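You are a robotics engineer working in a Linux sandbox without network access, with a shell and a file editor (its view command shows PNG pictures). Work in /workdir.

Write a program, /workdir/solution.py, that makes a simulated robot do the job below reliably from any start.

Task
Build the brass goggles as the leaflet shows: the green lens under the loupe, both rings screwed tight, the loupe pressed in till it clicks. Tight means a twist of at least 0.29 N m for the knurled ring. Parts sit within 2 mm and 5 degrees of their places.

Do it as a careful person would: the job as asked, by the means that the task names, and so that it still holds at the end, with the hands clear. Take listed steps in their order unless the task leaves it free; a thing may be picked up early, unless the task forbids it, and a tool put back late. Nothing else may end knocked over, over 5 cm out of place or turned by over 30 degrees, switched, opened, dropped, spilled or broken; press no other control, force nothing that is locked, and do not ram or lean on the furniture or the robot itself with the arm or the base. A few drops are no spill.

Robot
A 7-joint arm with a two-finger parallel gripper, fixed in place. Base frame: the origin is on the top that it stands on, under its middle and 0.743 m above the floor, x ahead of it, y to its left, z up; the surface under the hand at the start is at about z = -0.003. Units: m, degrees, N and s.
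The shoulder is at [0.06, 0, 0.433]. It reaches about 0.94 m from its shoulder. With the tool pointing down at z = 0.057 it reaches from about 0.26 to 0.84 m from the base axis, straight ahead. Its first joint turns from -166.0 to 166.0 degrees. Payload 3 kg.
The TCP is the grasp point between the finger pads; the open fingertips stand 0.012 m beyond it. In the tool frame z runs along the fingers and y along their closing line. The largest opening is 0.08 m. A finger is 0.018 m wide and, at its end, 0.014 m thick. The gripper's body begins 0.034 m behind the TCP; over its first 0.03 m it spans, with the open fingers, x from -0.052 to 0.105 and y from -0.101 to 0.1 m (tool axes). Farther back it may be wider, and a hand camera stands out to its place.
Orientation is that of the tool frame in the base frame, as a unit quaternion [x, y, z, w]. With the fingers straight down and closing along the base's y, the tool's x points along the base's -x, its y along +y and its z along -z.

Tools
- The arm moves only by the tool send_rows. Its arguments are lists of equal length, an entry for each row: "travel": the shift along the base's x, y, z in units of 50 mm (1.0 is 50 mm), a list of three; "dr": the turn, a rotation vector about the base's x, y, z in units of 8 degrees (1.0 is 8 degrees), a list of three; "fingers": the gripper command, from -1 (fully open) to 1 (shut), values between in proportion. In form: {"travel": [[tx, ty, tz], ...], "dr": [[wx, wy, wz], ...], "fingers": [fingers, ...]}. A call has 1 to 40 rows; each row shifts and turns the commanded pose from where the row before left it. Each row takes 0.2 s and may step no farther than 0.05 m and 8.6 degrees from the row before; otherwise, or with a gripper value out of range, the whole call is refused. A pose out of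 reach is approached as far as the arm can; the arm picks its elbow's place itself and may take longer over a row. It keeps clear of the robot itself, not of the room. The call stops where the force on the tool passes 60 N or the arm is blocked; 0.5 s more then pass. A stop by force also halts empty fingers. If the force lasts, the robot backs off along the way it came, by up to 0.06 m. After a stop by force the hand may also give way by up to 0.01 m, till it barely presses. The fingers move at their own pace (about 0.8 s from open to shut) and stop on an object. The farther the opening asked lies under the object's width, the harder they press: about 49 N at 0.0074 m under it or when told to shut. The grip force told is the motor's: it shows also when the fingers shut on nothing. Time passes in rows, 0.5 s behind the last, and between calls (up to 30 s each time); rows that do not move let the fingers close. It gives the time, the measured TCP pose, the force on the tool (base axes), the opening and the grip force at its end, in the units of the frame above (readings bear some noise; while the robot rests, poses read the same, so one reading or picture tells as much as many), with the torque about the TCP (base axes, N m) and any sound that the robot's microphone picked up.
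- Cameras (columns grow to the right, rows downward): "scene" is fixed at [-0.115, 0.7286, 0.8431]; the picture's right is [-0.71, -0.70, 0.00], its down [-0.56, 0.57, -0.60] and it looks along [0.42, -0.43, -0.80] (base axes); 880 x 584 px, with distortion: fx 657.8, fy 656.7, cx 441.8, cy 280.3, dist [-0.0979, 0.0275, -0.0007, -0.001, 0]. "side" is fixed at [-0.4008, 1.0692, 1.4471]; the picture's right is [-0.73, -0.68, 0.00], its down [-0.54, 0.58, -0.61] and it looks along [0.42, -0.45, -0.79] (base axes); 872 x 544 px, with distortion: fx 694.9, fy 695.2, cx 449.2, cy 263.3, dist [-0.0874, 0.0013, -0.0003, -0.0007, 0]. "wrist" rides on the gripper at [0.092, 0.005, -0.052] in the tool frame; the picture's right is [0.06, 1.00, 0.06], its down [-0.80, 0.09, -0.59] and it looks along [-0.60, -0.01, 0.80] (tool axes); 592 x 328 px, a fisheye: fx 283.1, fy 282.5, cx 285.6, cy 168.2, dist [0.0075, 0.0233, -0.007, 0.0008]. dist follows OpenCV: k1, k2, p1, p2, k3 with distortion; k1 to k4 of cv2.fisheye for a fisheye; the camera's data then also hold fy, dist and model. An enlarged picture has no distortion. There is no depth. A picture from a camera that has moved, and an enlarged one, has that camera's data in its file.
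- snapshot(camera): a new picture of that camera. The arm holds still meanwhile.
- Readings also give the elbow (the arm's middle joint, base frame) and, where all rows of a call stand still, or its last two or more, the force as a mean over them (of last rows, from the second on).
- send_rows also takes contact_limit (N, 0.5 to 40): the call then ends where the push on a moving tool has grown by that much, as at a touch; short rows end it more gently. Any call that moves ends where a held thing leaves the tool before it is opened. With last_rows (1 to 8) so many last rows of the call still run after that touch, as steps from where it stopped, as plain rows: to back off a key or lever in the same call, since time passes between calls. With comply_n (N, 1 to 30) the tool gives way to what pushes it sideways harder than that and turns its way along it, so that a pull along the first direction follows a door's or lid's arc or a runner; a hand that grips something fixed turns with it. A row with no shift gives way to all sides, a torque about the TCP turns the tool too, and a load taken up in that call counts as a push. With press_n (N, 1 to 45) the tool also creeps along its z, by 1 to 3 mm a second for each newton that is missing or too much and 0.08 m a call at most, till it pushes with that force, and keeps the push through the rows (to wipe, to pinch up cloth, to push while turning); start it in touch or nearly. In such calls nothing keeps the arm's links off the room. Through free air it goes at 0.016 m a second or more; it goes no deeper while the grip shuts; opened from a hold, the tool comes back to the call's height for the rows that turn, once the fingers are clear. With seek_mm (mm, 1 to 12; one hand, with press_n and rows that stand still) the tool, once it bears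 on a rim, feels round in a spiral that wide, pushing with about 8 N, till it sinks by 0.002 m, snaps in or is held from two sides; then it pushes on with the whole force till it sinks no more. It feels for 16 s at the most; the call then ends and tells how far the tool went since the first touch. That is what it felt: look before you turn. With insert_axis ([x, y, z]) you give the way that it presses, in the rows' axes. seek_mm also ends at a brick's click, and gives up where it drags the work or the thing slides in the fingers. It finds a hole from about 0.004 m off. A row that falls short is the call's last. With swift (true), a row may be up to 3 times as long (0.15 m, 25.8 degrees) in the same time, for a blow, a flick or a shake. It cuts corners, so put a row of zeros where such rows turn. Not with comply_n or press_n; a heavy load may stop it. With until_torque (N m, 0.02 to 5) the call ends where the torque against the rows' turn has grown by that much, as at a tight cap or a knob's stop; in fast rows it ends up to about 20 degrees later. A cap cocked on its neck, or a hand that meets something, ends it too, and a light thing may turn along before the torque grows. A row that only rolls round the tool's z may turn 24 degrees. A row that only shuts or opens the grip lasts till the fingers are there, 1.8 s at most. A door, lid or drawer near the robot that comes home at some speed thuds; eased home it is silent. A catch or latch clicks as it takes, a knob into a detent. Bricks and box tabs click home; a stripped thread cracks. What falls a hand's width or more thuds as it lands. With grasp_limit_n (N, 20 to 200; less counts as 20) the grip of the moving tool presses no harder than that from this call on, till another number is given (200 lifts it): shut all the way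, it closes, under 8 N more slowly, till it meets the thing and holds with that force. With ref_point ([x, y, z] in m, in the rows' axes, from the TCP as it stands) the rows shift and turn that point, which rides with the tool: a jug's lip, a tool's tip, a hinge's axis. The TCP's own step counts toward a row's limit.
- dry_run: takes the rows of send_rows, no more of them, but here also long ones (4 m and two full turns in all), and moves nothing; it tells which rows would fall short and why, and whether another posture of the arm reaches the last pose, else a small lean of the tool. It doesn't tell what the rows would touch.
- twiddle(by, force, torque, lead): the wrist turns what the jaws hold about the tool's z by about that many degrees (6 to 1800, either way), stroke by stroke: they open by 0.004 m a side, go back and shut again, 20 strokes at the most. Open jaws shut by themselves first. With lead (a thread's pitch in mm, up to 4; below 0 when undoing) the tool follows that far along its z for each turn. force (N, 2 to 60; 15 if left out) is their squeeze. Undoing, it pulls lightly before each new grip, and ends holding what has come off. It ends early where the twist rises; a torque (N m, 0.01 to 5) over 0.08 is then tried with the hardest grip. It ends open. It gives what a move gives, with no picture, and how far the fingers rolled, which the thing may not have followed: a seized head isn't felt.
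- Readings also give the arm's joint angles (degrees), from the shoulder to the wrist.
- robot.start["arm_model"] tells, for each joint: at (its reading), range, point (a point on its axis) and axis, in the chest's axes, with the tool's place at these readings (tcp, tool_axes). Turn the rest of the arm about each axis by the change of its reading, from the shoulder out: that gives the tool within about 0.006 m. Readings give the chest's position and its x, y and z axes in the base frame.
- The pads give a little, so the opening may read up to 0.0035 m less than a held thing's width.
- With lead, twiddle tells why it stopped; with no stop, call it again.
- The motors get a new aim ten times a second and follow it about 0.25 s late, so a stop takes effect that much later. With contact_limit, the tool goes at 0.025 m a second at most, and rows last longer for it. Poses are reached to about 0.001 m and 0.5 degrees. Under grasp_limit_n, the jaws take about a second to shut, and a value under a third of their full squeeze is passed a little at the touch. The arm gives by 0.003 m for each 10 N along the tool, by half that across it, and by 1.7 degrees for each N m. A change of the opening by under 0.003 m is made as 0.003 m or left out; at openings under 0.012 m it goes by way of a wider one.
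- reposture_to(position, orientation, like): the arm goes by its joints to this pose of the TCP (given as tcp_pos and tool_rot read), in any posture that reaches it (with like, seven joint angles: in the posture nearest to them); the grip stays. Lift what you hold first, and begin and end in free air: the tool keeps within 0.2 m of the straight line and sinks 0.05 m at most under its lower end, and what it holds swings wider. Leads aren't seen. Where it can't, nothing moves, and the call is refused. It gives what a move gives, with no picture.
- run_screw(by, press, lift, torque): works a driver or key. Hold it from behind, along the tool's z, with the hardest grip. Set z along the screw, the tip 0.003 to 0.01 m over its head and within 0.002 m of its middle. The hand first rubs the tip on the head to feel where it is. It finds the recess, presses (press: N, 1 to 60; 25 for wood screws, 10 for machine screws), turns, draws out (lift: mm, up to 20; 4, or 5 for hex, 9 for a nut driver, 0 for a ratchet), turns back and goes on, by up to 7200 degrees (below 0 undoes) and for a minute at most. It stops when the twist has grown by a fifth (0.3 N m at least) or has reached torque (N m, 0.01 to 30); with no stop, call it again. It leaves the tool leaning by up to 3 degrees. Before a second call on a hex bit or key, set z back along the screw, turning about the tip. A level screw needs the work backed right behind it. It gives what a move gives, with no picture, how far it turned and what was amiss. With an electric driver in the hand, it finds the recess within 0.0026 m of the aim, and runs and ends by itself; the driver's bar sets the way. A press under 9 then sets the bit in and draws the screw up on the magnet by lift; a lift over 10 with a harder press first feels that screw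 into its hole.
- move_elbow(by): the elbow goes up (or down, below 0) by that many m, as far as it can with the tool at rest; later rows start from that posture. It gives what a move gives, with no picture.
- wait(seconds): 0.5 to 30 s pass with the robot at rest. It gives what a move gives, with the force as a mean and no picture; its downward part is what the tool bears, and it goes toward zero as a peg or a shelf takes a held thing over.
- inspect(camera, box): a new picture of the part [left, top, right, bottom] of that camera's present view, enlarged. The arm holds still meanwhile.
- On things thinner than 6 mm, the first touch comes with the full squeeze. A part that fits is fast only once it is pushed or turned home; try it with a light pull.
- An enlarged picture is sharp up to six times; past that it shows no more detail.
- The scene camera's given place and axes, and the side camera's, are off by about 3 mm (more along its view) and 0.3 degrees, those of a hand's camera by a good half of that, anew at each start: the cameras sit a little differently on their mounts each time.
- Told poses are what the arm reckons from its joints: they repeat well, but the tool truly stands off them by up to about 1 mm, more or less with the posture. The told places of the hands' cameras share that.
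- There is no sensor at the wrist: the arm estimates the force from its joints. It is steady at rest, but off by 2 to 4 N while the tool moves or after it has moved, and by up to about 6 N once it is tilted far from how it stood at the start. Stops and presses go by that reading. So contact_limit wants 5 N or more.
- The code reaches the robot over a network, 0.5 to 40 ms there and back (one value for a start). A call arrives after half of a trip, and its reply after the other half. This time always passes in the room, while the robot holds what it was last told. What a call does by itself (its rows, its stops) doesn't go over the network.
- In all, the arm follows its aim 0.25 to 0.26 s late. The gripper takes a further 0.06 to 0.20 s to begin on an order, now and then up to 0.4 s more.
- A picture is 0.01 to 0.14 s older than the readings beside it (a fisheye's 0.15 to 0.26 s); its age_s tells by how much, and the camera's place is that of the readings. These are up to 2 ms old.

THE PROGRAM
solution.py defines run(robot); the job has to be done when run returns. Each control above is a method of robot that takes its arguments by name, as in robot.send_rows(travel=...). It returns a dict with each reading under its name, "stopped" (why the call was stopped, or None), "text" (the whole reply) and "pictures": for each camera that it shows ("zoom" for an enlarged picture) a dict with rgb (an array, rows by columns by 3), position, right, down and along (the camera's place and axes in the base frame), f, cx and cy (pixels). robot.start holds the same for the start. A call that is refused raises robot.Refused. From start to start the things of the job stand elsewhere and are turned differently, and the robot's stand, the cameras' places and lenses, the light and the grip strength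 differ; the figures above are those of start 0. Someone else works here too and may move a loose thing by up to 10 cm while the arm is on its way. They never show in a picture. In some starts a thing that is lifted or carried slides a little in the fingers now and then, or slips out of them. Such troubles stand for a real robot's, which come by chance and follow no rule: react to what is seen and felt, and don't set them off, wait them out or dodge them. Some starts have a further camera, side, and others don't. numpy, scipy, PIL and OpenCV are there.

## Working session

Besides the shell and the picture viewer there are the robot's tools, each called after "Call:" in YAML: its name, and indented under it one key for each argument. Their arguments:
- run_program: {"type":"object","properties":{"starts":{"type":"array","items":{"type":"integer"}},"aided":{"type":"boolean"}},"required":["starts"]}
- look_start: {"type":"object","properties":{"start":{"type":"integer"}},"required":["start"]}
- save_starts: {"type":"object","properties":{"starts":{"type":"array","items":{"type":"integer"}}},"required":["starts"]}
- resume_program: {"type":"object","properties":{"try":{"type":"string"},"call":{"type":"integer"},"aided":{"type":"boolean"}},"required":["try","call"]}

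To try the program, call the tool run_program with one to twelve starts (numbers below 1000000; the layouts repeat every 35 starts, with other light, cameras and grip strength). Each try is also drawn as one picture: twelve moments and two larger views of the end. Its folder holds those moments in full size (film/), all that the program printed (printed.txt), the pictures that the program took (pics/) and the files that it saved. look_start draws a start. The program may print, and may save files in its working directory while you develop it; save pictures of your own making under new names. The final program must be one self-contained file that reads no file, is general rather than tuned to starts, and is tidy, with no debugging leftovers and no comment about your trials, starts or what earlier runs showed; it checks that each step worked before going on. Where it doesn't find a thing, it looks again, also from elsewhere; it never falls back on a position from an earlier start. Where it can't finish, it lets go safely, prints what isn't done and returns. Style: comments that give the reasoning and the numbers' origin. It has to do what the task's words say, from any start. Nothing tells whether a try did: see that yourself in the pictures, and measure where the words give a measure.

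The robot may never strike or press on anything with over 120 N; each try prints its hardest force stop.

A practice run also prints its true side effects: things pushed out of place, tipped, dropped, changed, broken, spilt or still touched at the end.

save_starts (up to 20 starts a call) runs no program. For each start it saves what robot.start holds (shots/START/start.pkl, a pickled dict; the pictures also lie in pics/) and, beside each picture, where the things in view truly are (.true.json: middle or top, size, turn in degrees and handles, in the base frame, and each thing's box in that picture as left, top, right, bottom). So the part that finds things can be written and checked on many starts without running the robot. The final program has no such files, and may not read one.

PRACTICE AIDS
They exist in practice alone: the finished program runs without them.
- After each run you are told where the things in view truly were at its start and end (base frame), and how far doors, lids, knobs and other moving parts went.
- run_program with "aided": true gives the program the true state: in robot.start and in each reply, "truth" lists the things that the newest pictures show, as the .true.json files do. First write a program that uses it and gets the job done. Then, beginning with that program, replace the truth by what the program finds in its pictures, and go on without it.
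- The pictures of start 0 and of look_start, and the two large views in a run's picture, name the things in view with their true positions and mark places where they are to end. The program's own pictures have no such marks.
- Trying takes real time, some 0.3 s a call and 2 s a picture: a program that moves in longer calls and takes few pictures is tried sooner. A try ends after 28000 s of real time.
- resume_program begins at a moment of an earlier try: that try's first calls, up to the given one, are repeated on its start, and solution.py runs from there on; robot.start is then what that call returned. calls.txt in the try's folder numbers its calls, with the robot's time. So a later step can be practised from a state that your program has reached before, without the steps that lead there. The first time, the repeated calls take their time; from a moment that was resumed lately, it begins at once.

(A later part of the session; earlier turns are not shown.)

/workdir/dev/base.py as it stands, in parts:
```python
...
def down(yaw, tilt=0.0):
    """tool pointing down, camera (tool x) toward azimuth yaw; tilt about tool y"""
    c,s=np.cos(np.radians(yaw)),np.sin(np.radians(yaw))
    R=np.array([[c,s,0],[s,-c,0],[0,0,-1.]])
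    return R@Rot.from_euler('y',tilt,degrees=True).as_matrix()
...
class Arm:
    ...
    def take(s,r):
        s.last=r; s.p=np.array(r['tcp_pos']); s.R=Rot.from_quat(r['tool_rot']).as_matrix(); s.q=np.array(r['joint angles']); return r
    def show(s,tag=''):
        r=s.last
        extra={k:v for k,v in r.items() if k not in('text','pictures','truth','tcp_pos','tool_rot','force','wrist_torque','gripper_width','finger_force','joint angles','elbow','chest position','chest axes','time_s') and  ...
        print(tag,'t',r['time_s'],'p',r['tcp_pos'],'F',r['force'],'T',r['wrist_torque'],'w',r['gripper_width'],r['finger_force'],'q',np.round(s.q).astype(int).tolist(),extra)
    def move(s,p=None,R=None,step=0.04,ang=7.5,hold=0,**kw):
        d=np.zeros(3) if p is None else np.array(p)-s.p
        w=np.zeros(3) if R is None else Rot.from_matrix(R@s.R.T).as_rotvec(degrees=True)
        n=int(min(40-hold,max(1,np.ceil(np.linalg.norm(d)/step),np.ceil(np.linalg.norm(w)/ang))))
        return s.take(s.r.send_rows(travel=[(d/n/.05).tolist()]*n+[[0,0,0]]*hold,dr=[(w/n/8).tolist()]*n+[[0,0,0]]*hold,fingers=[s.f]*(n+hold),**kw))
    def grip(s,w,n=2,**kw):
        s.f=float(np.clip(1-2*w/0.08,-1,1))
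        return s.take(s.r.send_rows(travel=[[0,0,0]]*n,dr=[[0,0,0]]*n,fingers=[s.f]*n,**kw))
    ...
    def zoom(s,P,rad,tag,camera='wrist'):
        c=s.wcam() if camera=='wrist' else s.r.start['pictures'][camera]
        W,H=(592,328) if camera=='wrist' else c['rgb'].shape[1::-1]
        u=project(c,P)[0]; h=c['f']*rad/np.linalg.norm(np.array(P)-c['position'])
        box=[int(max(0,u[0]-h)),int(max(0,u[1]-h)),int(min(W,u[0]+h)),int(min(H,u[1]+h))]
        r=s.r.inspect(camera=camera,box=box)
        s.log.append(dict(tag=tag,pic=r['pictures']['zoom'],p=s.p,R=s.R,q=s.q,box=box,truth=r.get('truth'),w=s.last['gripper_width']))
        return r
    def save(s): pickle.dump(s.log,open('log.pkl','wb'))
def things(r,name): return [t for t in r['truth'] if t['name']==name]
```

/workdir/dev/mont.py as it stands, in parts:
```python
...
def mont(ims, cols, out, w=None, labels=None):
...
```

View /workdir/my/m1.png

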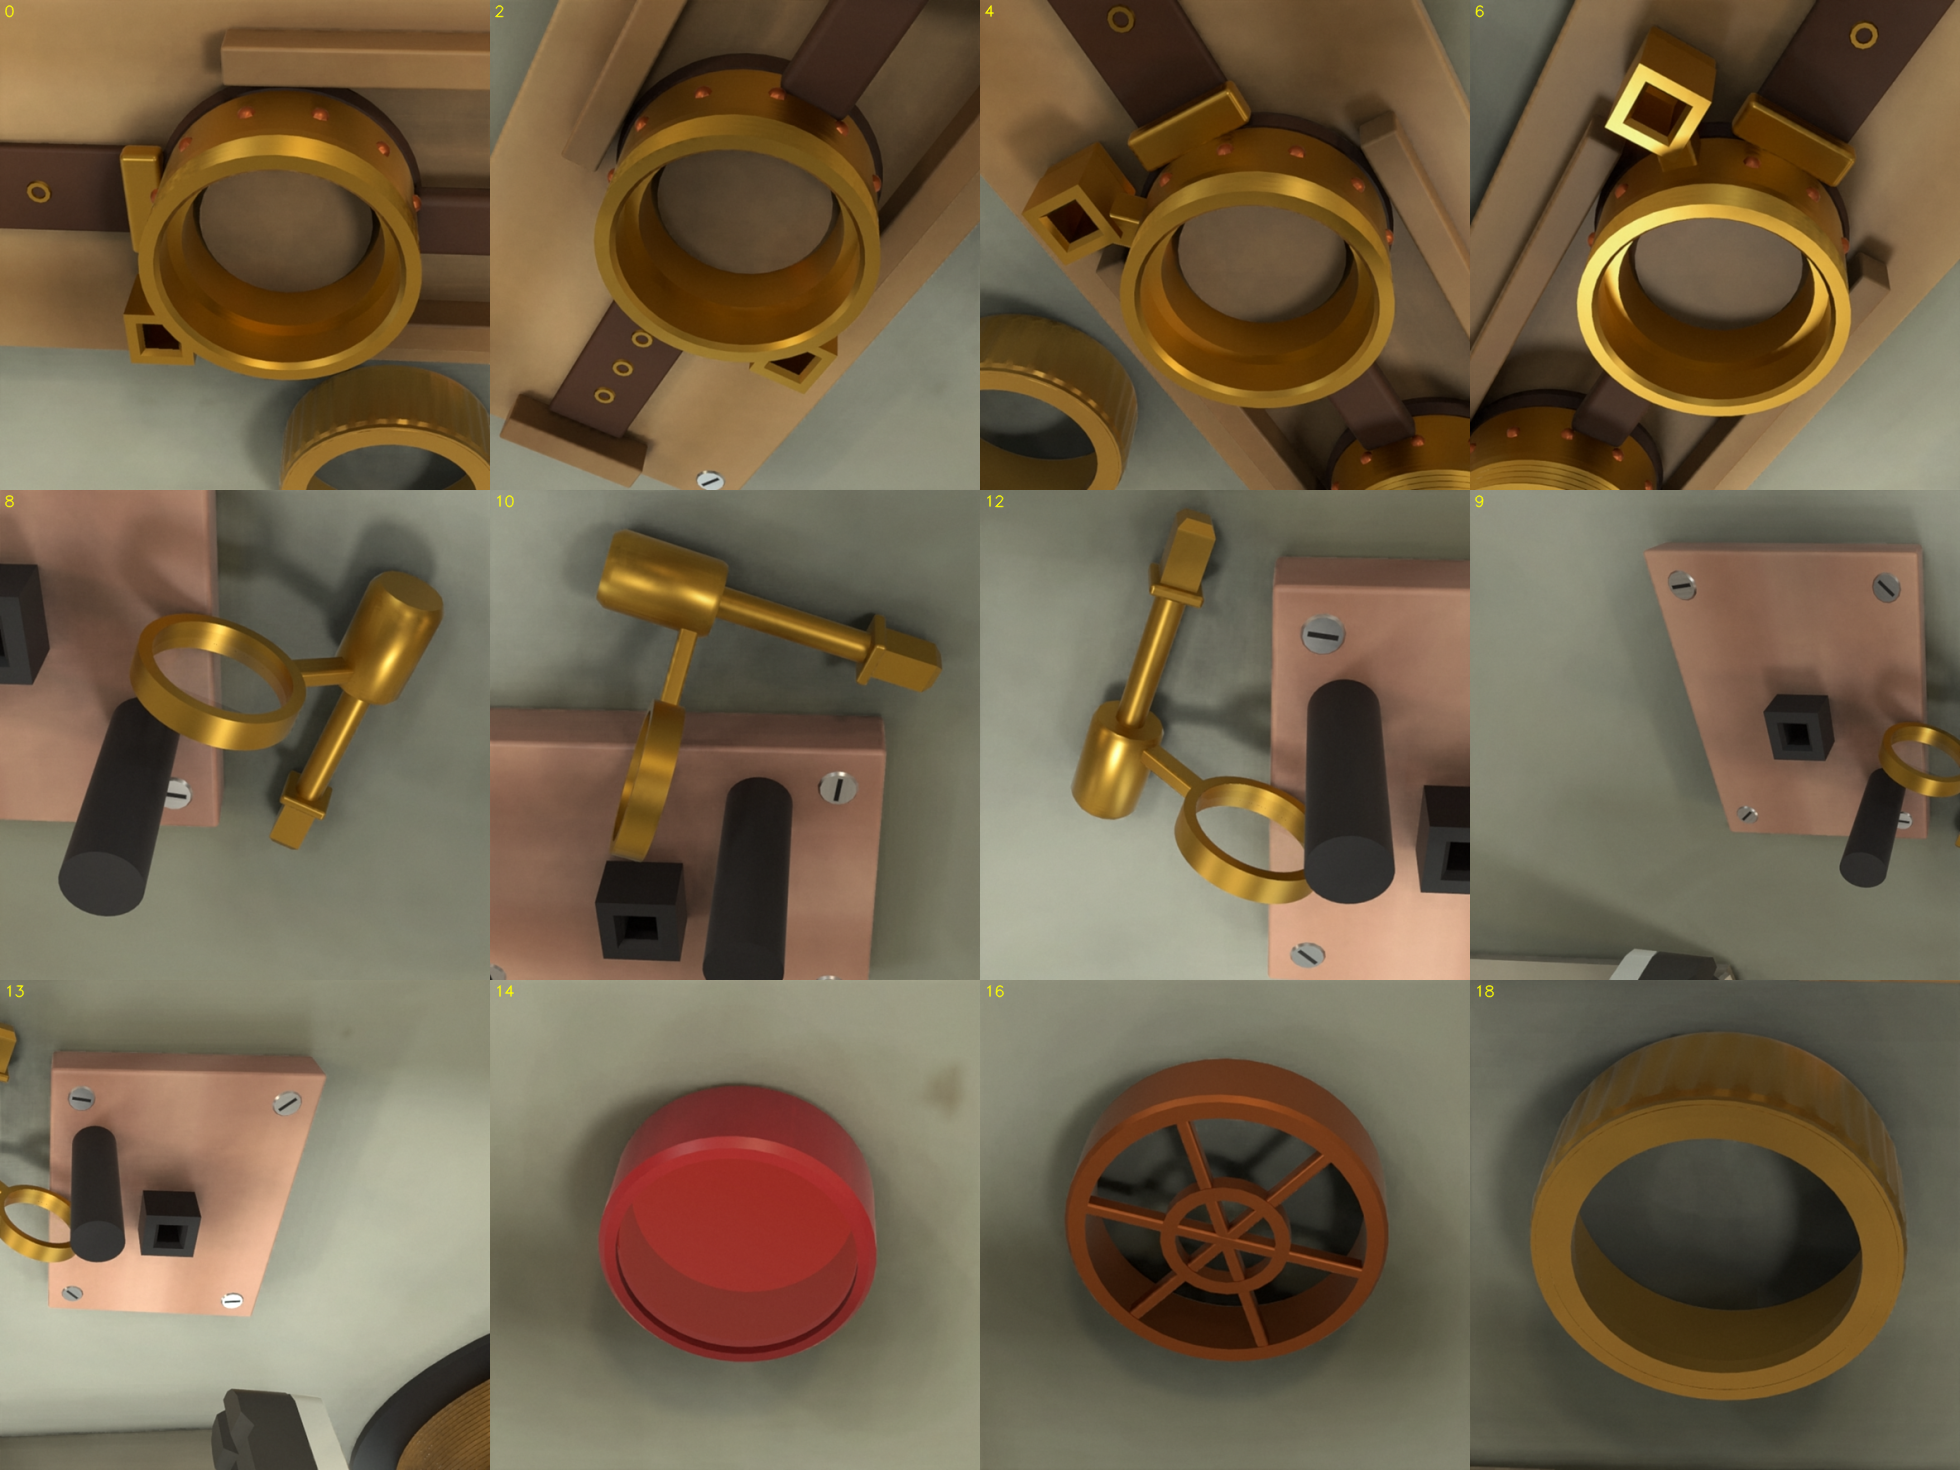

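View /workdir/my/m2.png

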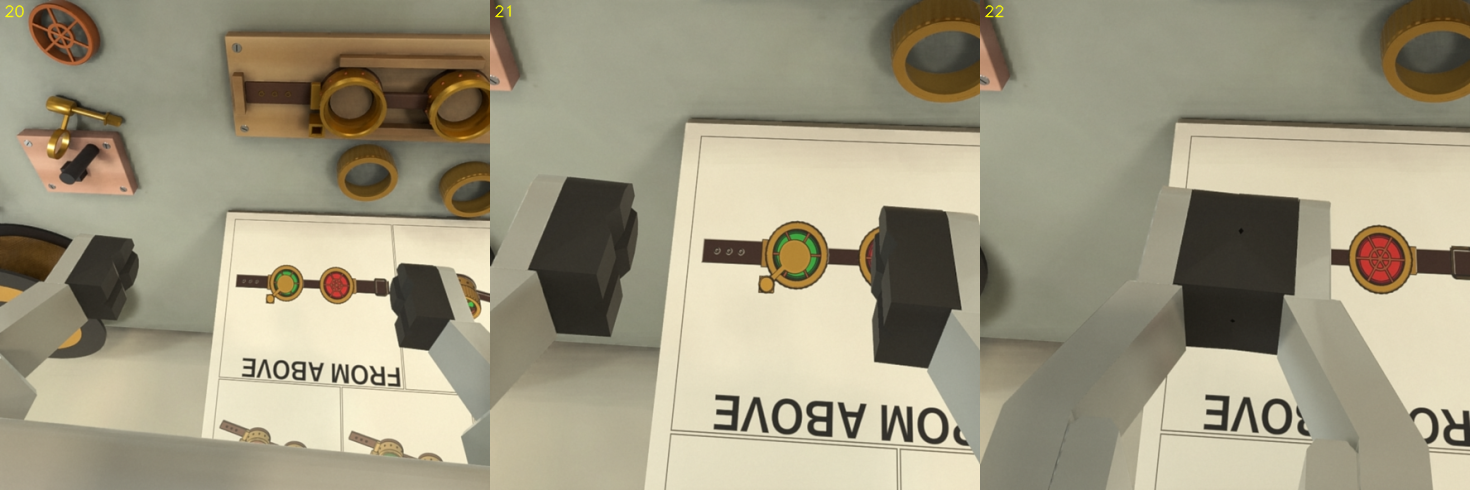

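```bash
cd /workdir; cat > dev/geo.py <<'E'
import numpy as np, cv2, pickle, sys
from scipy.optimize import least_squares
from scipy.spatial.transform import Rotation as Rot
from scipy.ndimage import map_coordinates
sys.path.insert(0,'/workdir/dev'); from mont import mont
class V:
    def __init__(s,l):
        c=l['pic']; s.c=c; s.rgb=c['rgb']; s.R=l['R']; s.p=l['p']; s.l=l
        s.A0=np.array([c['right'],c['down'],c['along']]); s.pos0=c['position']
        s.im=cv2.GaussianBlur(np.log(s.rgb.astype(np.float32)+20),(0,0),0.8)
    def pose(s,cal):
        return s.pos0+s.R@cal[:3]*1e-3, s.A0@Rot.from_rotvec(s.R@np.radians(cal[3:6])).as_matrix().T
    def proj(s,P,cal):
        pos,A=s.pose(cal); X=(P-pos)@A.T
        return s.c['f']*X[...,:2]/X[...,2:]+[s.c['cx'],s.c['cy']]
    def ray(s,u,cal):
        pos,A=s.pose(cal); d=np.array([(u[0]-s.c['cx'])/s.c['f'],(u[1]-s.c['cy'])/s.c['f'],1])@A
        return pos,d/np.linalg.norm(d)
    def samp(s,U):
        return cv2.remap(s.im,U[...,0].astype(np.float32),U[...,1].astype(np.float32),cv2.INTER_LINEAR,borderMode=cv2.BORDER_REPLICATE)
def rzmap(views,cal,cx,cy,rs,zs,half=None):
    th=np.linspace(0,2*np.pi,120,endpoint=False); out=np.zeros((len(zs),len(rs)))
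    for v in views:
        for i,z in enumerate(zs):
            P=np.stack([cx+rs[:,None]*np.cos(th),cy+rs[:,None]*np.sin(th),np.full((len(rs),len(th)),z)],-1)
            U=v.proj(P,cal); T=np.roll(U,-1,1)-np.roll(U,1,1); N=T[...,::-1]*[1,-1]; N/=np.linalg.norm(N,axis=-1,keepdims=True)
            g=np.linalg.norm(v.samp(U+N)-v.samp(U-N),axis=-1)
            out[i]+=(g/(g+0.06)).mean(1)
    return out/len(views)
def tri(obs,cal):
    M=np.zeros((3,3));b=np.zeros(3)
    for v,u in obs:
        o,d=v.ray(u,cal);Q=np.eye(3)-np.outer(d,d);M+=Q;b+=Q@o
    return np.linalg.solve(M,b)
E
cat > dev/e2.py <<'E'
def lookpose(a,P,yaw,tilt,dist,ang=30):
    R=down(yaw,tilt); d=R@np.array([-np.sin(np.radians(ang)),0,np.cos(np.radians(ang))])
    return np.array(P)-d*dist-R@a.cam['position'],R
def run(robot):
    a=Arm(robot); S=robot.start
    fr=things(S,'goggle frame')[0]; c=np.array(fr['centre']); u=np.array([np.cos(np.radians(fr['yaw'])),np.sin(np.radians(fr['yaw'])),0])
    a.move([0.25,0.25,0.2],down(180)); a.move([0.22,0.22,0.1],down(180))
    for w in(0.08,0.05,0.02):
        a.grip(w,5)
        for sg in(-1,1): a.zoom(a.p+a.R[:,1]*sg*(w/2+.004),0.02,'fingers')
    a.grip(0.08,5)
    def views(P,rad,tag,L):
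        a.move(np.r_[P[:2],0.18],down(L[0][0]))
        for yaw,tilt,dist,ang in L:
            a.move(*lookpose(a,P,yaw,tilt,dist,ang),hold=4); 
            if a.last['stopped']: a.show()
            a.zoom(P,rad,tag)
        a.move(np.r_[P[:2],0.18],down(L[-1][0]))
    views(c+u*0.01,0.075,'frame',[(100,0,.18,25),(180,0,.18,25),(180,-25,.18,25),(270,0,.18,25),(270,20,.18,25),(270,-30,.18,30),(320,0,.18,20)])
    lo=np.array(things(S,'clip-on loupe')[0]['centre'])
    views(lo,0.04,'loupe',[(330,0,.15,20),(270,0,.15,20),(270,-25,.16,30),(180,0,.15,20),(90,0,.15,20),(90,-20,.16,30)])
    views(np.array([0.395,0.10,0.02]),0.055,'stand',[(90,0,.17,25),(180,0,.17,25),(270,0,.17,25),(270,-20,.18,30)])
    for n,k in(('red lens',0),('lens guard',0),('knurled ring',1)):
        views(np.array(things(S,n)[k]['centre']),0.033,n,[(110,0,.15,25),(180,0,.15,20),(180,-20,.15,30),(250,0,.15,25)])
    a.move([0.22,0.24,0.15],down(180)); 
    for w in (0.04,0.0):
        a.grip(w,5); a.move([0.22,0.24,0.02],down(180),hold=3); a.show()
        a.move([0.22,0.24,0.0],step=0.001,contact_limit=5); a.show(); print(a.last['text'][:300]); a.take(robot.wait(seconds=1)); a.show()
        a.move([0.22,0.24,0.02])
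    a.save()
E
cat dev/base.py dev/e2.py > solution.py
```

```text
(no output)
```

Call:
run_program:
  starts: [0]
  aided: true

```text
start 0: the program ran to its end; ended at 141 s after 93 calls; force stops 0; side effects: none; picture: runs/005_start0/film.png
truly, at the start (base frame, m): red lens middle [0.151, 0.378, 0.005], turned -117.0 degrees; lens guard middle [0.151, 0.482, 0.003], turned -40.0 degrees; green lens middle [0.285, 0.625, 0.005], turned -166.0 degrees; lens guard middle [0.255, 0.128, 0.003], turned 128.0 degrees; knurled ring middle [0.371, 0.475, 0.007], turned 155.0 degrees; knurled ring middle [0.362, 0.376, 0.007], turned 155.0 degrees; clip-on loupe middle [0.341, 0.12, 0.015], turned 164.0 degrees; leaflet middle [0.52, 0.476, 0.139], turned -85.0 degrees; gold filament spool middle [0.603, -0.013, 0.027], turned -89.0 degrees; goggle frame middle [0.282, 0.386, 0.023], turned -86.0 degrees; rivet box middle [0.374, -0.119, 0.021], turned 14.0 degrees
truly, at the end (base frame, m): red lens middle [0.151, 0.378, 0.005], turned -117.0 degrees; lens guard middle [0.151, 0.482, 0.003], turned -40.0 degrees; green lens middle [0.285, 0.625, 0.005], turned -166.0 degrees; lens guard middle [0.255, 0.128, 0.003], turned 128.0 degrees; knurled ring middle [0.371, 0.475, 0.007], turned 155.0 degrees; knurled ring middle [0.362, 0.376, 0.007], turned 155.0 degrees; clip-on loupe middle [0.341, 0.12, 0.015], turned 164.0 degrees; goggle frame middle [0.282, 0.386, 0.023], turned -86.0 degrees; leaflet middle [0.52, 0.476, 0.139], turned -85.0 degrees; rivet box middle [0.374, -0.119, 0.021], turned 14.0 degrees
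 t 126.8 p [0.2205, 0.2395, 0.0194] F [0.0, -2.7, 1.1] T [0.19, -0.09, 0.15] w 0.0401 0.0 q [65, 43, -12, 160, -20, -24, 75] {'mean force': [0.24, -2.01, 0.84], "joints allow a turn about the tool's z of": [30.0, 0.0]}
 t 129.8 p [0.2205, 0.2399, 0.0095] F [-0.2, -1.1, 2.9] T [0.05, 0.02, 0.12] w 0.0401 0.1 q [65, 45, -11, 159, -19, -25, 74] {'stopped': "stopped in row 12: the force on the tool changed by as much as was asked; the commanded pose now lies on the row's line, as far along as the tool got", "joints allow a turn about the tool's z of": [30.0, 0.0], 'stopped in row 12': "the force on the tool changed by as much as was asked; the commanded pose now lies on the row's line, as far along as the tool got"}
time_s: 129.8
tcp_pos: [0.2205, 0.2399, 0.0095]
tool_rot: [-0.002, 1.0, 0.002, 0.001]
force: [-0.2, -1.1, 2.9]
wrist_torque: [0.05, 0.02, 0.12]
gripper_width: 0.0401
finger_force: 0.1
joint angles: [65.0, 45.4, -11.4, 158.7, -19.3, -24.9, 74.5]
elbow: [0.1941, 0.2489, 0.5979]
joints allow a turn abo
 t 131.3 p [0.2205, 0.2398, 0.0095] F [-0.2, -0.8, 3.0] T [0.05, 0.03, 0.12] w 0.0401 0.1 q [65, 45, -11, 159, -19, -25, 74] {'mean force': [-0.13, -0.88, 2.99]}
 t 135.2 p [0.2199, 0.2403, 0.02] F [-1.6, 0.2, 2.0] T [0.0, -0.23, 0.05] w 0.0 37.5 q [64, 43, -11, 160, -20, -23, 75] {'mean force': [-1.68, 0.14, 2.05], "joints allow a turn about the tool's z of": [30.0, 0.0]}
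 t 138.5 p [0.2201, 0.2404, 0.0094] F [0.2, -0.6, 1.0] T [0.09, 0.04, 0.22] w 0.0 37.4 q [64, 45, -11, 159, -19, -24, 74] {'stopped': "stopped in row 14: the force on the tool changed by as much as was asked; the commanded pose now lies on the row's line, as far along as the tool got", "joints allow a turn about the tool's z of": [30.0, 0.0], 'stopped in row 14': "the force on the tool changed by as much as was asked; the commanded pose now lies on the row's line, as far along as the tool got"}
time_s: 138.5
tcp_pos: [0.2201, 0.2404, 0.0094]
tool_rot: [0.003, 1.0, -0.001, -0.002]
force: [0.2, -0.6, 1.0]
wrist_torque: [0.09, 0.04, 0.22]
gripper_width: 0.0
finger_force: 37.4
joint angles: [64.4, 45.0, -10.7, 158.6, -19.0, -24.1, 74.5]
elbow: [0.195, 0.247, 0.599]
joints allow a turn about th
 t 140.1 p [0.2201, 0.2404, 0.0094] F [0.1, -0.9, 1.0] T [0.11, 0.03, 0.22] w 0.0 37.9 q [64, 45, -11, 159, -19, -24, 74] {'mean force': [0.12, -0.73, 1.17]}
```

```bash
cd /workdir; cat > dev/g1.py <<'E'
from geo import *
L=pickle.load(open('runs/005_start0/log.pkl','rb'))+pickle.load(open('runs/004_start0/log.pkl','rb'))
Vs=[V(l) for l in L]
tag=lambda *t:[v for v in Vs if v.l['tag'] in t]
if __name__=='__main__':
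    print([(i,l['tag']) for i,l in enumerate(L)][:35])
    idx=[2,3,8,10,11,13,15,18,22,25,29,33]
    mont([L[i]['pic']['rgb'][:,:,::-1] for i in idx],4,'my/m1.png',490,idx)
E
python3 dev/g1.py
```

```text
[(0, 'fingers'), (1, 'fingers'), (2, 'fingers'), (3, 'fingers'), (4, 'fingers'), (5, 'fingers'), (6, 'frame'), (7, 'frame'), (8, 'frame'), (9, 'frame'), (10, 'frame'), (11, 'frame'), (12, 'frame'), (13, 'loupe'), (14, 'loupe'), (15, 'loupe'), (16, 'loupe'), (17, 'loupe'), (18, 'loupe'), (19, 'stand'), (20, 'stand'), (21, 'stand'), (22, 'stand'), (23, 'red lens'), (24, 'red lens'), (25, 'red lens'), (26, 'red lens'), (27, 'lens guard'), (28, 'lens guard'), (29, 'lens guard'), (30, 'lens guard'), (31, 'knurled ring'), (32, 'knurled ring'), (33, 'knurled ring'), (34, 'knurled ring')]
```

View /workdir/my/m1.png

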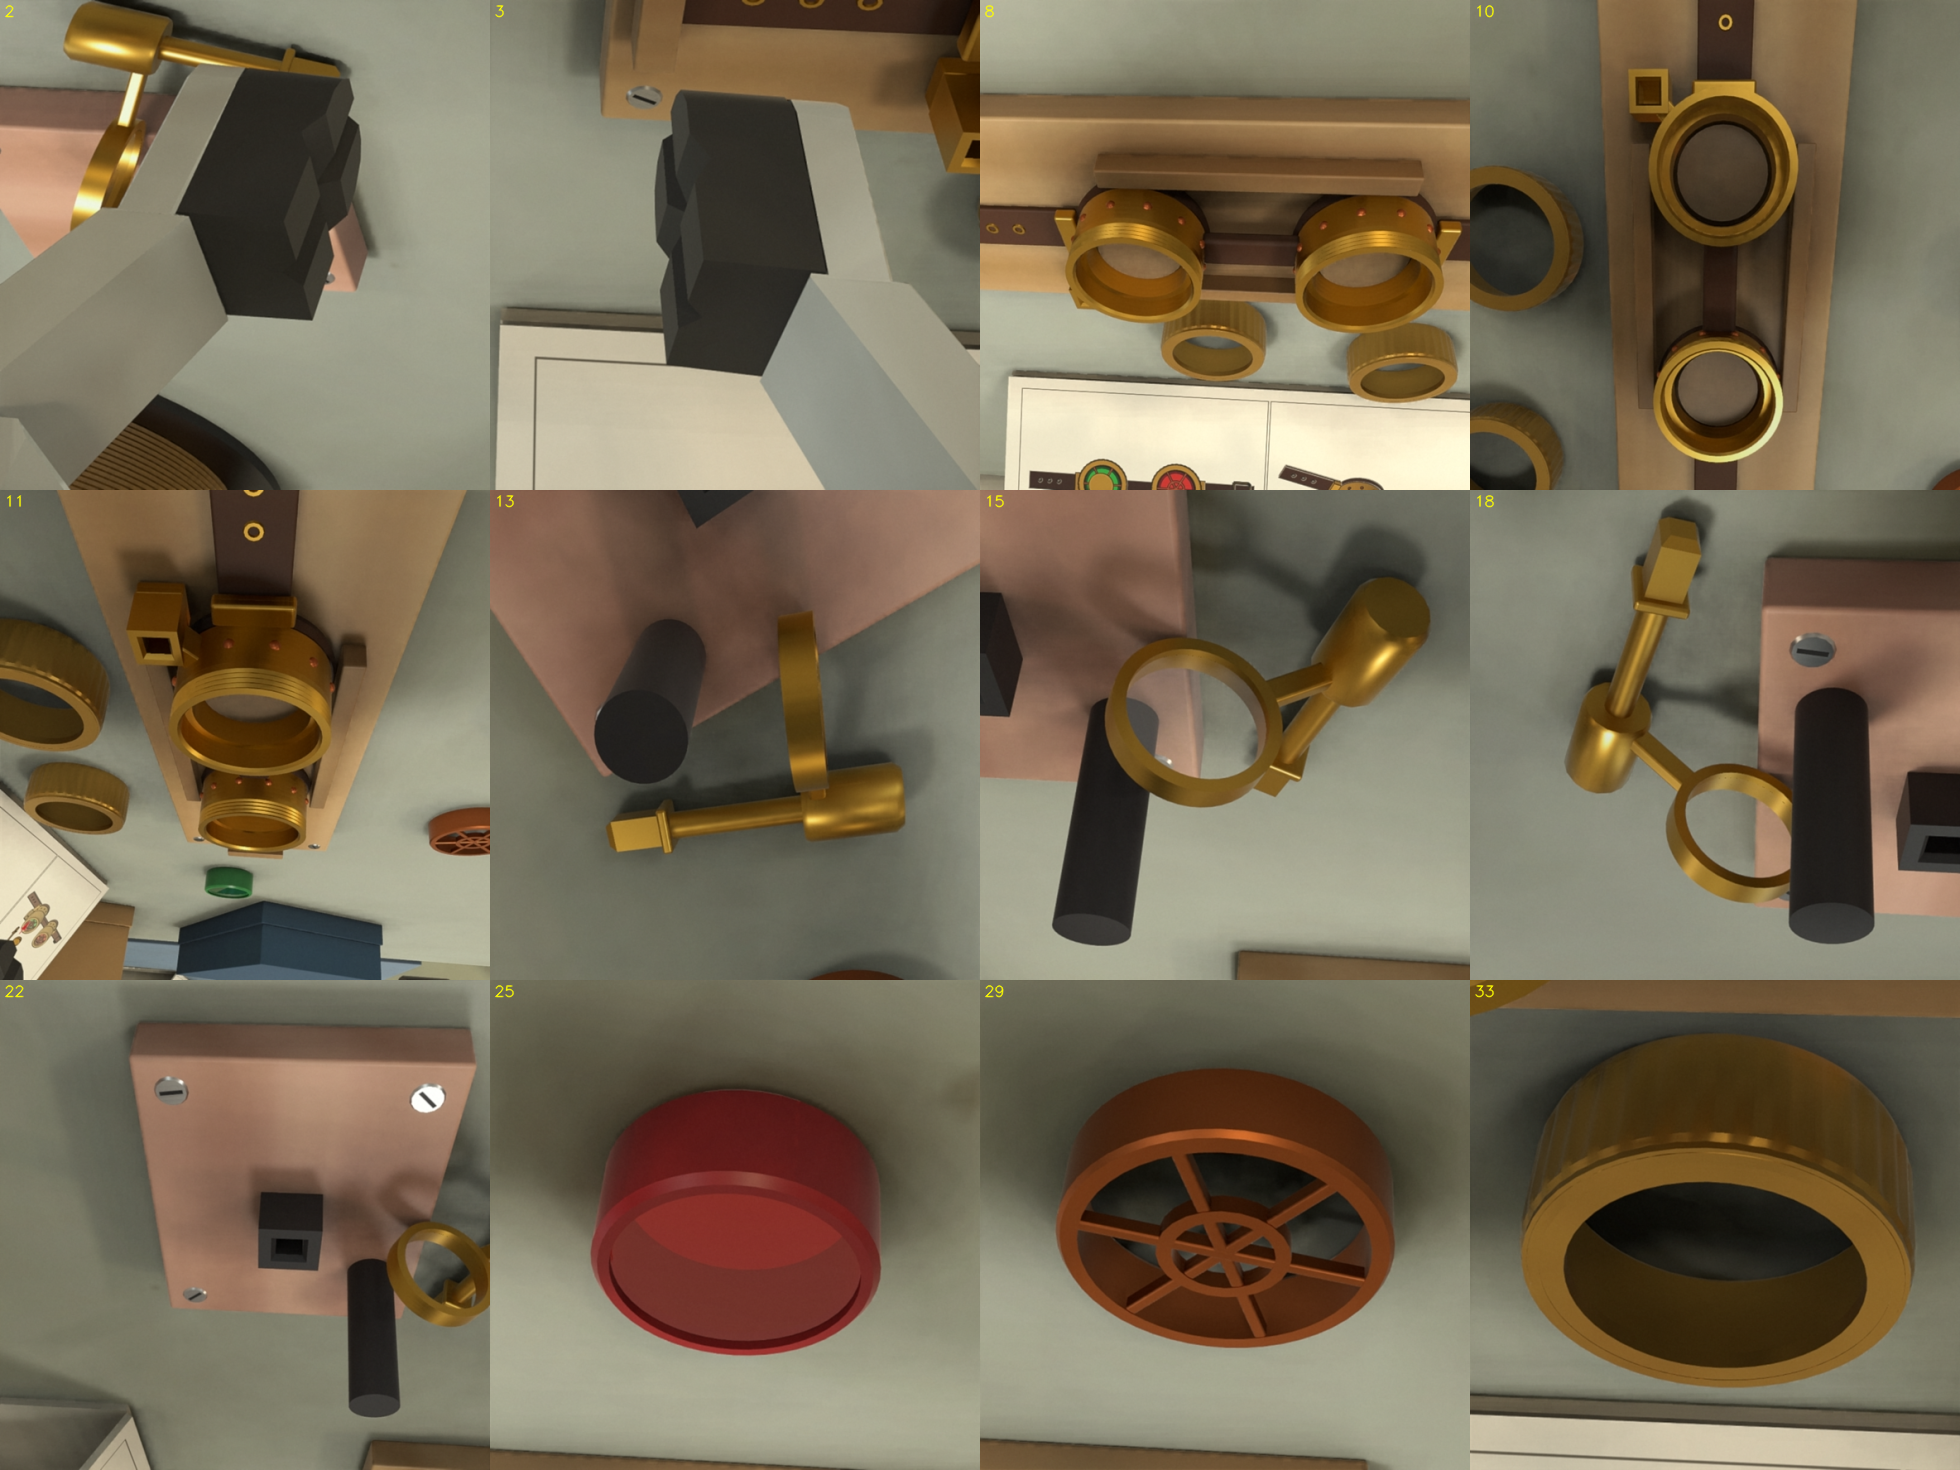

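```bash
cd /workdir; cat > dev/g2.py <<'E'
from g1 import *
def corr(v,U,N,w):
    d=np.arange(-w,w+.01,0.5); T=N[:,::-1]*[1,-1]
    pr=sum(v.samp(U[:,None]+d[None,:,None]*N[:,None]+k*T[:,None]) for k in(-1.5,0,1.5))/3
    g=np.linalg.norm(pr[:,4:]-pr[:,:-4],axis=-1); d=d[2:-2]
    k=(g*np.exp(-(d/w)**2)).argmax(1); return d[k],g[np.arange(len(k)),k]
th=np.linspace(0,2*np.pi,90,endpoint=False)
def circ(c): return np.c_[c[0]+c[3]*np.cos(th),c[1]+c[3]*np.sin(th),0*th+c[2]]*1e-3
C=[(tag('knurled ring'),[362,376,17,20.5]),(tag('lens guard'),[151,482,8.3,20.2])]
x=np.r_[np.zeros(6),np.ravel([c[1] for c in C])]
for w in(25,18,12,8,5,4,3,3):
    cs=[]
    for i,(vs,_) in enumerate(C):
        for v in vs:
            U=v.proj(circ(x[6+4*i:]),x); T=np.roll(U,-1,0)-np.roll(U,1,0); N=T[:,::-1]*[1,-1]; N/=np.linalg.norm(N,axis=1,keepdims=True)
            d,g=corr(v,U,N,w); cs.append((i,v,U+d[:,None]*N,N,g/(g+.1)))
    res=lambda x:np.r_[np.concatenate([((v.proj(circ(x[6+4*i:]),x)-U)*N).sum(1)*g for i,v,U,N,g in cs]),x[:3]/2*3,x[3:6]/.17*3]
    r=least_squares(res,x,loss='cauchy',f_scale=max(w/5,1)); x=r.x
    print(w,np.round(x,2),np.median(abs(r.fun)))
np.save('my/cal0.npy',x[:6]); cal=x[:6]
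for i,(vs,_) in enumerate(C):
    for j,v,U,N,g in cs:
        if j==i:
            e=((v.proj(circ(x[6+4*i:]),x)-U)*N).sum(1); print(np.round(np.linalg.lstsq(N*g[:,None],e*g,rcond=None)[0],1),end=' ')
E
python3 dev/g2.py
```

```text
25 [-1.1700e+00 -1.1000e-01 -4.6000e-01  5.0000e-02 -3.0000e-02  1.0000e-02
  3.6244e+02  3.7615e+02  1.7280e+01  2.0410e+01  1.5090e+02  4.8193e+02
  9.3900e+00  2.0200e+01] 0.8117897880357874
18 [-1.0200e+00 -1.0000e-01  2.4000e-01  2.0000e-02 -1.6000e-01  5.0000e-02
  3.6244e+02  3.7616e+02  1.7000e+01  2.0410e+01  1.5080e+02  4.8195e+02
  9.0200e+00  2.0100e+01] 0.5914340752021596
12 [-8.7000e-01 -1.2000e-01  5.6000e-01  1.0000e-02 -2.5000e-01  5.0000e-02
  3.6243e+02  3.7617e+02  1.6910e+01  2.0400e+01  1.5079e+02  4.8196e+02
  8.9000e+00  2.0080e+01] 0.4767935055313368
8 [-8.4000e-01 -9.0000e-02  5.4000e-01  1.0000e-02 -2.7000e-01  6.0000e-02
  3.6242e+02  3.7618e+02  1.6960e+01  2.0410e+01  1.5079e+02  4.8196e+02
  8.9400e+00  2.0080e+01] 0.41336635749505224
5 [-8.0000e-01 -4.0000e-02  5.2000e-01  2.0000e-02 -2.9000e-01  7.0000e-02
  3.6241e+02  3.7621e+02  1.7000e+01  2.0420e+01  1.5079e+02  4.8196e+02
  8.9900e+00  2.0090e+01] 0.37692700087241054
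4 [-8.0000e-01 -4.0000e-02  5.3000e-01  2.0000e-02 -2.9000e-01  7.0000e-02
  3.6241e+02  3.7620e+02  1.6990e+01  2.0410e+01  1.5079e+02  4.8197e+02
  8.9800e+00  2.0090e+01] 0.4116322684863479
3 [-7.9000e-01 -6.0000e-02  5.7000e-01  2.0000e-02 -3.0000e-01  6.0000e-02
  3.6241e+02  3.7620e+02  1.6970e+01  2.0410e+01  1.5079e+02  4.8197e+02
  8.9600e+00  2.0080e+01] 0.4017298783627968
3 [-7.9000e-01 -7.0000e-02  5.7000e-01  1.0000e-02 -3.0000e-01  6.0000e-02
  3.6241e+02  3.7620e+02  1.6970e+01  2.0410e+01  1.5079e+02  4.8197e+02
  8.9500e+00  2.0080e+01] 0.3960500653217422
[-0.8 -1.7] [-0.   0.7] [-0.5 -0. ] [ 0.5 -0.6] [0.1 0.4] [-0.   0.2] [-0.5 -0. ] [0.2 0.2] [ 0.5 -0.1] [0.3 0.3] [-0.1  0.8] [-0.  -1.1] 
```

```bash
cd /workdir; cat > dev/g3.py <<'E'
from g1 import *
np.set_printoptions(suppress=True,precision=2,linewidth=150)
cal=np.load('my/cal0.npy')
def rz(a): return Rot.from_euler('z',a,degrees=True).as_matrix()
class Tube:
    def __init__(s,z0,z1,ro,ri=0,b=0,bi=0,at=(0,0),n=60): s.__dict__.update(locals())
    def dist(s,P):
        r=np.hypot(P[...,0]-s.at[0],P[...,1]-s.at[1]); z=P[...,2]
        d=np.maximum(np.maximum(r-s.ro,s.ri-r if s.ri else -9),np.maximum(s.z0-z,z-s.z1))
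        d=np.maximum(d,(r-s.ro+z-s.z1+s.b)*.707)
        if s.ri: d=np.maximum(d,(s.ri-r+z-s.z1+s.bi)*.707)
        return d
    def edges(s,eye):
        cs=[(s.ro,s.z0),(s.ro,s.z1-s.b)]+([(s.ro-s.b,s.z1)] if s.b else [])
        if s.ri: cs+=[(s.ri,s.z0),(s.ri,s.z1-s.bi)]+([(s.ri+s.bi,s.z1)] if s.bi else [])
        th=np.linspace(0,2*np.pi,s.n,endpoint=False); e=np.c_[np.cos(th),np.sin(th),0*th]; t=np.c_[-np.sin(th),np.cos(th),0*th]
        P=[e*r+[*s.at,z] for r,z in cs]; T=[t]*len(cs)
        d=eye[:2]-s.at; a=np.arctan2(d[1],d[0]); b=np.arccos(min(1,s.ro/np.linalg.norm(d)))
        for k in(a-b,a+b):
            z=np.linspace(s.z0,s.z1-s.b,17)[1:-1]; P.append(np.c_[0*z+s.at[0]+s.ro*np.cos(k),0*z+s.at[1]+s.ro*np.sin(k),z]); T.append(np.tile([0,0,1.],(15,1)))
        return np.vstack(P),np.vstack(T)
class Block:
    def __init__(s,z0,z1,hx,hy,at=(0,0),turn=0): s.__dict__.update(locals()); s.R=rz(turn); s.c=np.array([*at,(z0+z1)/2]); s.h=np.array([hx,hy,(z1-z0)/2])
    def dist(s,P): return (abs((P-s.c)@s.R)-s.h).max(-1)
    def edges(s,eye):
        P=[];T=[]
        for k in range(3):
            for a in(-1,1):
                for b in(-1,1):
                    p=np.zeros((8,3)); p[:,k]=np.linspace(-.8,.8,8); p[:,k-1]=a; p[:,k-2]=b; P.append(p*s.h); T.append(np.tile(np.eye(3)[k],(8,1)))
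        return np.vstack(P)@s.R.T+s.c,np.vstack(T)@s.R.T
def corr(v,U,N,w):
    d=np.arange(-w-1,w+1.01,0.5); T=N[:,::-1]*[1,-1]
    pr=sum(v.samp(U[:,None]+d[None,:,None]*N[:,None]+k*T[:,None]) for k in(-1.5,0,1.5))/3
    g=np.linalg.norm(pr[:,4:]-pr[:,:-4],axis=-1); d=d[2:-2]
    pk=np.zeros_like(g); pk[:,1:-1]=(g[:,1:-1]>=g[:,2:])&(g[:,1:-1]>=g[:,:-2])
    q=pk*g**2/(g**2+.06**2)
    k=(q*np.exp(-(d/w)**2)).argmax(1); return d[k],q[np.arange(len(k)),k]
def fit(vs,model,par,wins=(20,14,10,7,5,4,3,3),out='my/o.png',show=None,tool=False,cal=cal):
    keys=list(par); x=np.array([par[k] for k in keys],float); x0=x.copy()
    def pts(x,v,vis=False):
        sol,R,t=model(type('P',(),dict(zip(keys,x))),v) if tool else model(type('P',(),dict(zip(keys,x))))
        eye=(v.pose(cal)[0]*1e3-t)@R; E=[s.edges(eye) for s in sol if not getattr(s,'hide',0)]
        P=np.vstack([e[0] for e in E]);T=np.vstack([e[1] for e in E]); U=v.proj((P@R.T+t)*1e-3,cal)
        if not vis: return U
        D=eye-P;D/=np.linalg.norm(D,axis=1,keepdims=True); Q=P[:,None]+np.r_[0,.3,.6,np.arange(1,70,1.)][None,:,None]*D[:,None]
        ok=np.min([s.dist(Q).min(1) for s in sol],0)>-.08
        T=v.proj(((P+T)@R.T+t)*1e-3,cal)-U; N=T[:,::-1]*[1,-1]; N/=np.linalg.norm(N,axis=1,keepdims=True)
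        ok&=(U>5).all(1)&(U<np.array(v.rgb.shape[1::-1])-5).all(1)
        return U,N,ok
    for w in wins:
        cs=[]
        for v in vs:
            U,N,ok=pts(x,v,1)
            if ok.sum()==0: continue
            U,N=U[ok],N[ok]; d,g=corr(v,U,N,w); cs.append((v,ok,U+d[:,None]*N,N,g))
        res=lambda x:np.r_[np.concatenate([((pts(x,v)[ok]-U)*N).sum(1)*g for v,ok,U,N,g in cs]),(x-x0)*(2 if w>7 else .3)]
        r=least_squares(res,x,loss='cauchy',f_scale=max(w/5,1),max_nfev=8); x=r.x
    print({k:round(float(a),2) for k,a in zip(keys,x)},np.median(abs(r.fun)) if wins else '')
    ims=[]
    for v in [vs[i] for i in show] if show else vs:
        im=v.rgb[:,:,::-1].copy(); U,N,ok=pts(x,v,1)
        for u in U[ok]: cv2.circle(im,(int(u[0]*16),int(u[1]*16)),14,(255,255,0),-1,cv2.LINE_AA,4)
        ims.append(im)
    return dict(zip(keys,x)),ims
def T3(*o): return tri([(Vs[i],(np.array(u)%490+.5)*Vs[i].rgb.shape[1]/490-.5) for i,u in o],cal)*1e3
if __name__=='__main__':
    I=np.eye(3); ims=[]
    ims+=fit(tag('knurled ring'),lambda p:([Tube(p.z0,p.z1,p.ro,p.ri,p.b)],I,[p.x,p.y,0]),dict(x=362.4,y=376.2,z0=-2.6,z1=17,ro=26.8,ri=20.4,b=.8),show=[2])[1]
    ims+=fit(tag('knurled ring'),lambda p:([Tube(p.z0,16,26.8,p.ri),Tube(p.z1,17,26,20.4)],I,[362.4,376.2,0]),dict(z0=-2.6,z1=15,ri=23.7),show=[1])[1]
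    ims+=fit(tag('lens guard'),lambda p:([Tube(p.z0,p.z1,p.ro,p.ri,p.b),Tube(p.h0,p.z1,p.ho,p.hi,n=30)],I,[p.x,p.y,0]),dict(x=150.8,y=482,z0=-2.4,z1=9,ro=23.2,ri=20.1,b=.8,h0=6,ho=9,hi=7),show=[2])[1]
    ims+=fit(tag('red lens'),lambda p:([Tube(p.z0,p.z1,p.ro,p.ri,p.b),Tube(p.z0,p.g,p.ri)],I,[p.x,p.y,0]),dict(x=151,y=378,z0=-2.4,z1=14.1,ro=19.6,ri=17.5,b=.8,g=13),show=[2])[1]
    mont(ims,4,'my/o.png',490)
    # images 35+ : first run
    print('socket top corners',T3((39,(1023,208)),(41,(1606,127)),(10,(1629,110))),T3((39,(1076,160)),(41,(1644,62)),(10,(1629,69))))
    print('cup',T3((39,(1258,295)),(41,(1714,310)),(10,(1723,170)),(8,(1135,280))),T3((10,(1718,399)),(8,(1369,286))))
    print('sock',T3((39,(1071,213)),(41,(1659,108)),(10,(1648,90)),(11,(157,646))))
    print('knob top',T3((43,(409,596)),(15,(1392,608))),'tip',T3((47,(1197,518)),(18,(1680,527)),(13,(610,835))),'lens',T3((43,(218,682)),(15,(1194,722)),(13,(803,702)),(47,(1252,840))))
    print('post',T3((43,(101,883)),(47,(1350,870)),(13,(641,737))),'ssock',T3((44,(1797,735)),(48,(168,1236)),(22,(289,1249))))
    print('plate',T3((44,(1647,551)),(48,(251,1315))),T3((44,(1921,551)),(48,(50,1308))),T3((44,(1733,830)),(48,(325,1076))))
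E
python3 dev/g3.py
```

```text
{'x': 362.4, 'y': 376.2, 'z0': -2.75, 'z1': 16.93, 'ro': 26.14, 'ri': 20.42, 'b': 0.03} 0.4782432928722338
{'z0': -2.82, 'z1': 16.97, 'ri': 24.39} 0.49125029146671384
{'x': 150.8, 'y': 481.96, 'z0': -1.6, 'z1': 8.91, 'ro': 23.15, 'ri': 20.11, 'b': 0.63, 'h0': 6.29, 'ho': 9.31, 'hi': 7.14} 0.49017970183382364
{'x': 151.42, 'y': 378.29, 'z0': -1.38, 'z1': 12.83, 'ro': 19.65, 'ri': 16.83, 'b': 0.01, 'g': 13.06} 0.5113640950055331
socket top corners [314.71 326.71  23.77] [312.   319.05  14.96]
cup [281.7  346.67  34.05] [276.11 425.7   33.13]
sock [307.77 323.64  25.11]
knob top [316.97  98.17   2.84] tip [332.96 153.01   2.75] lens [346.6  104.93  23.72]
post [359.93 123.78  51.34] ssock [383.84 102.51  21.62]
plate [421.67  60.29   9.23] [352.19  54.8    9.66] [415.13 149.88   9.88]
```

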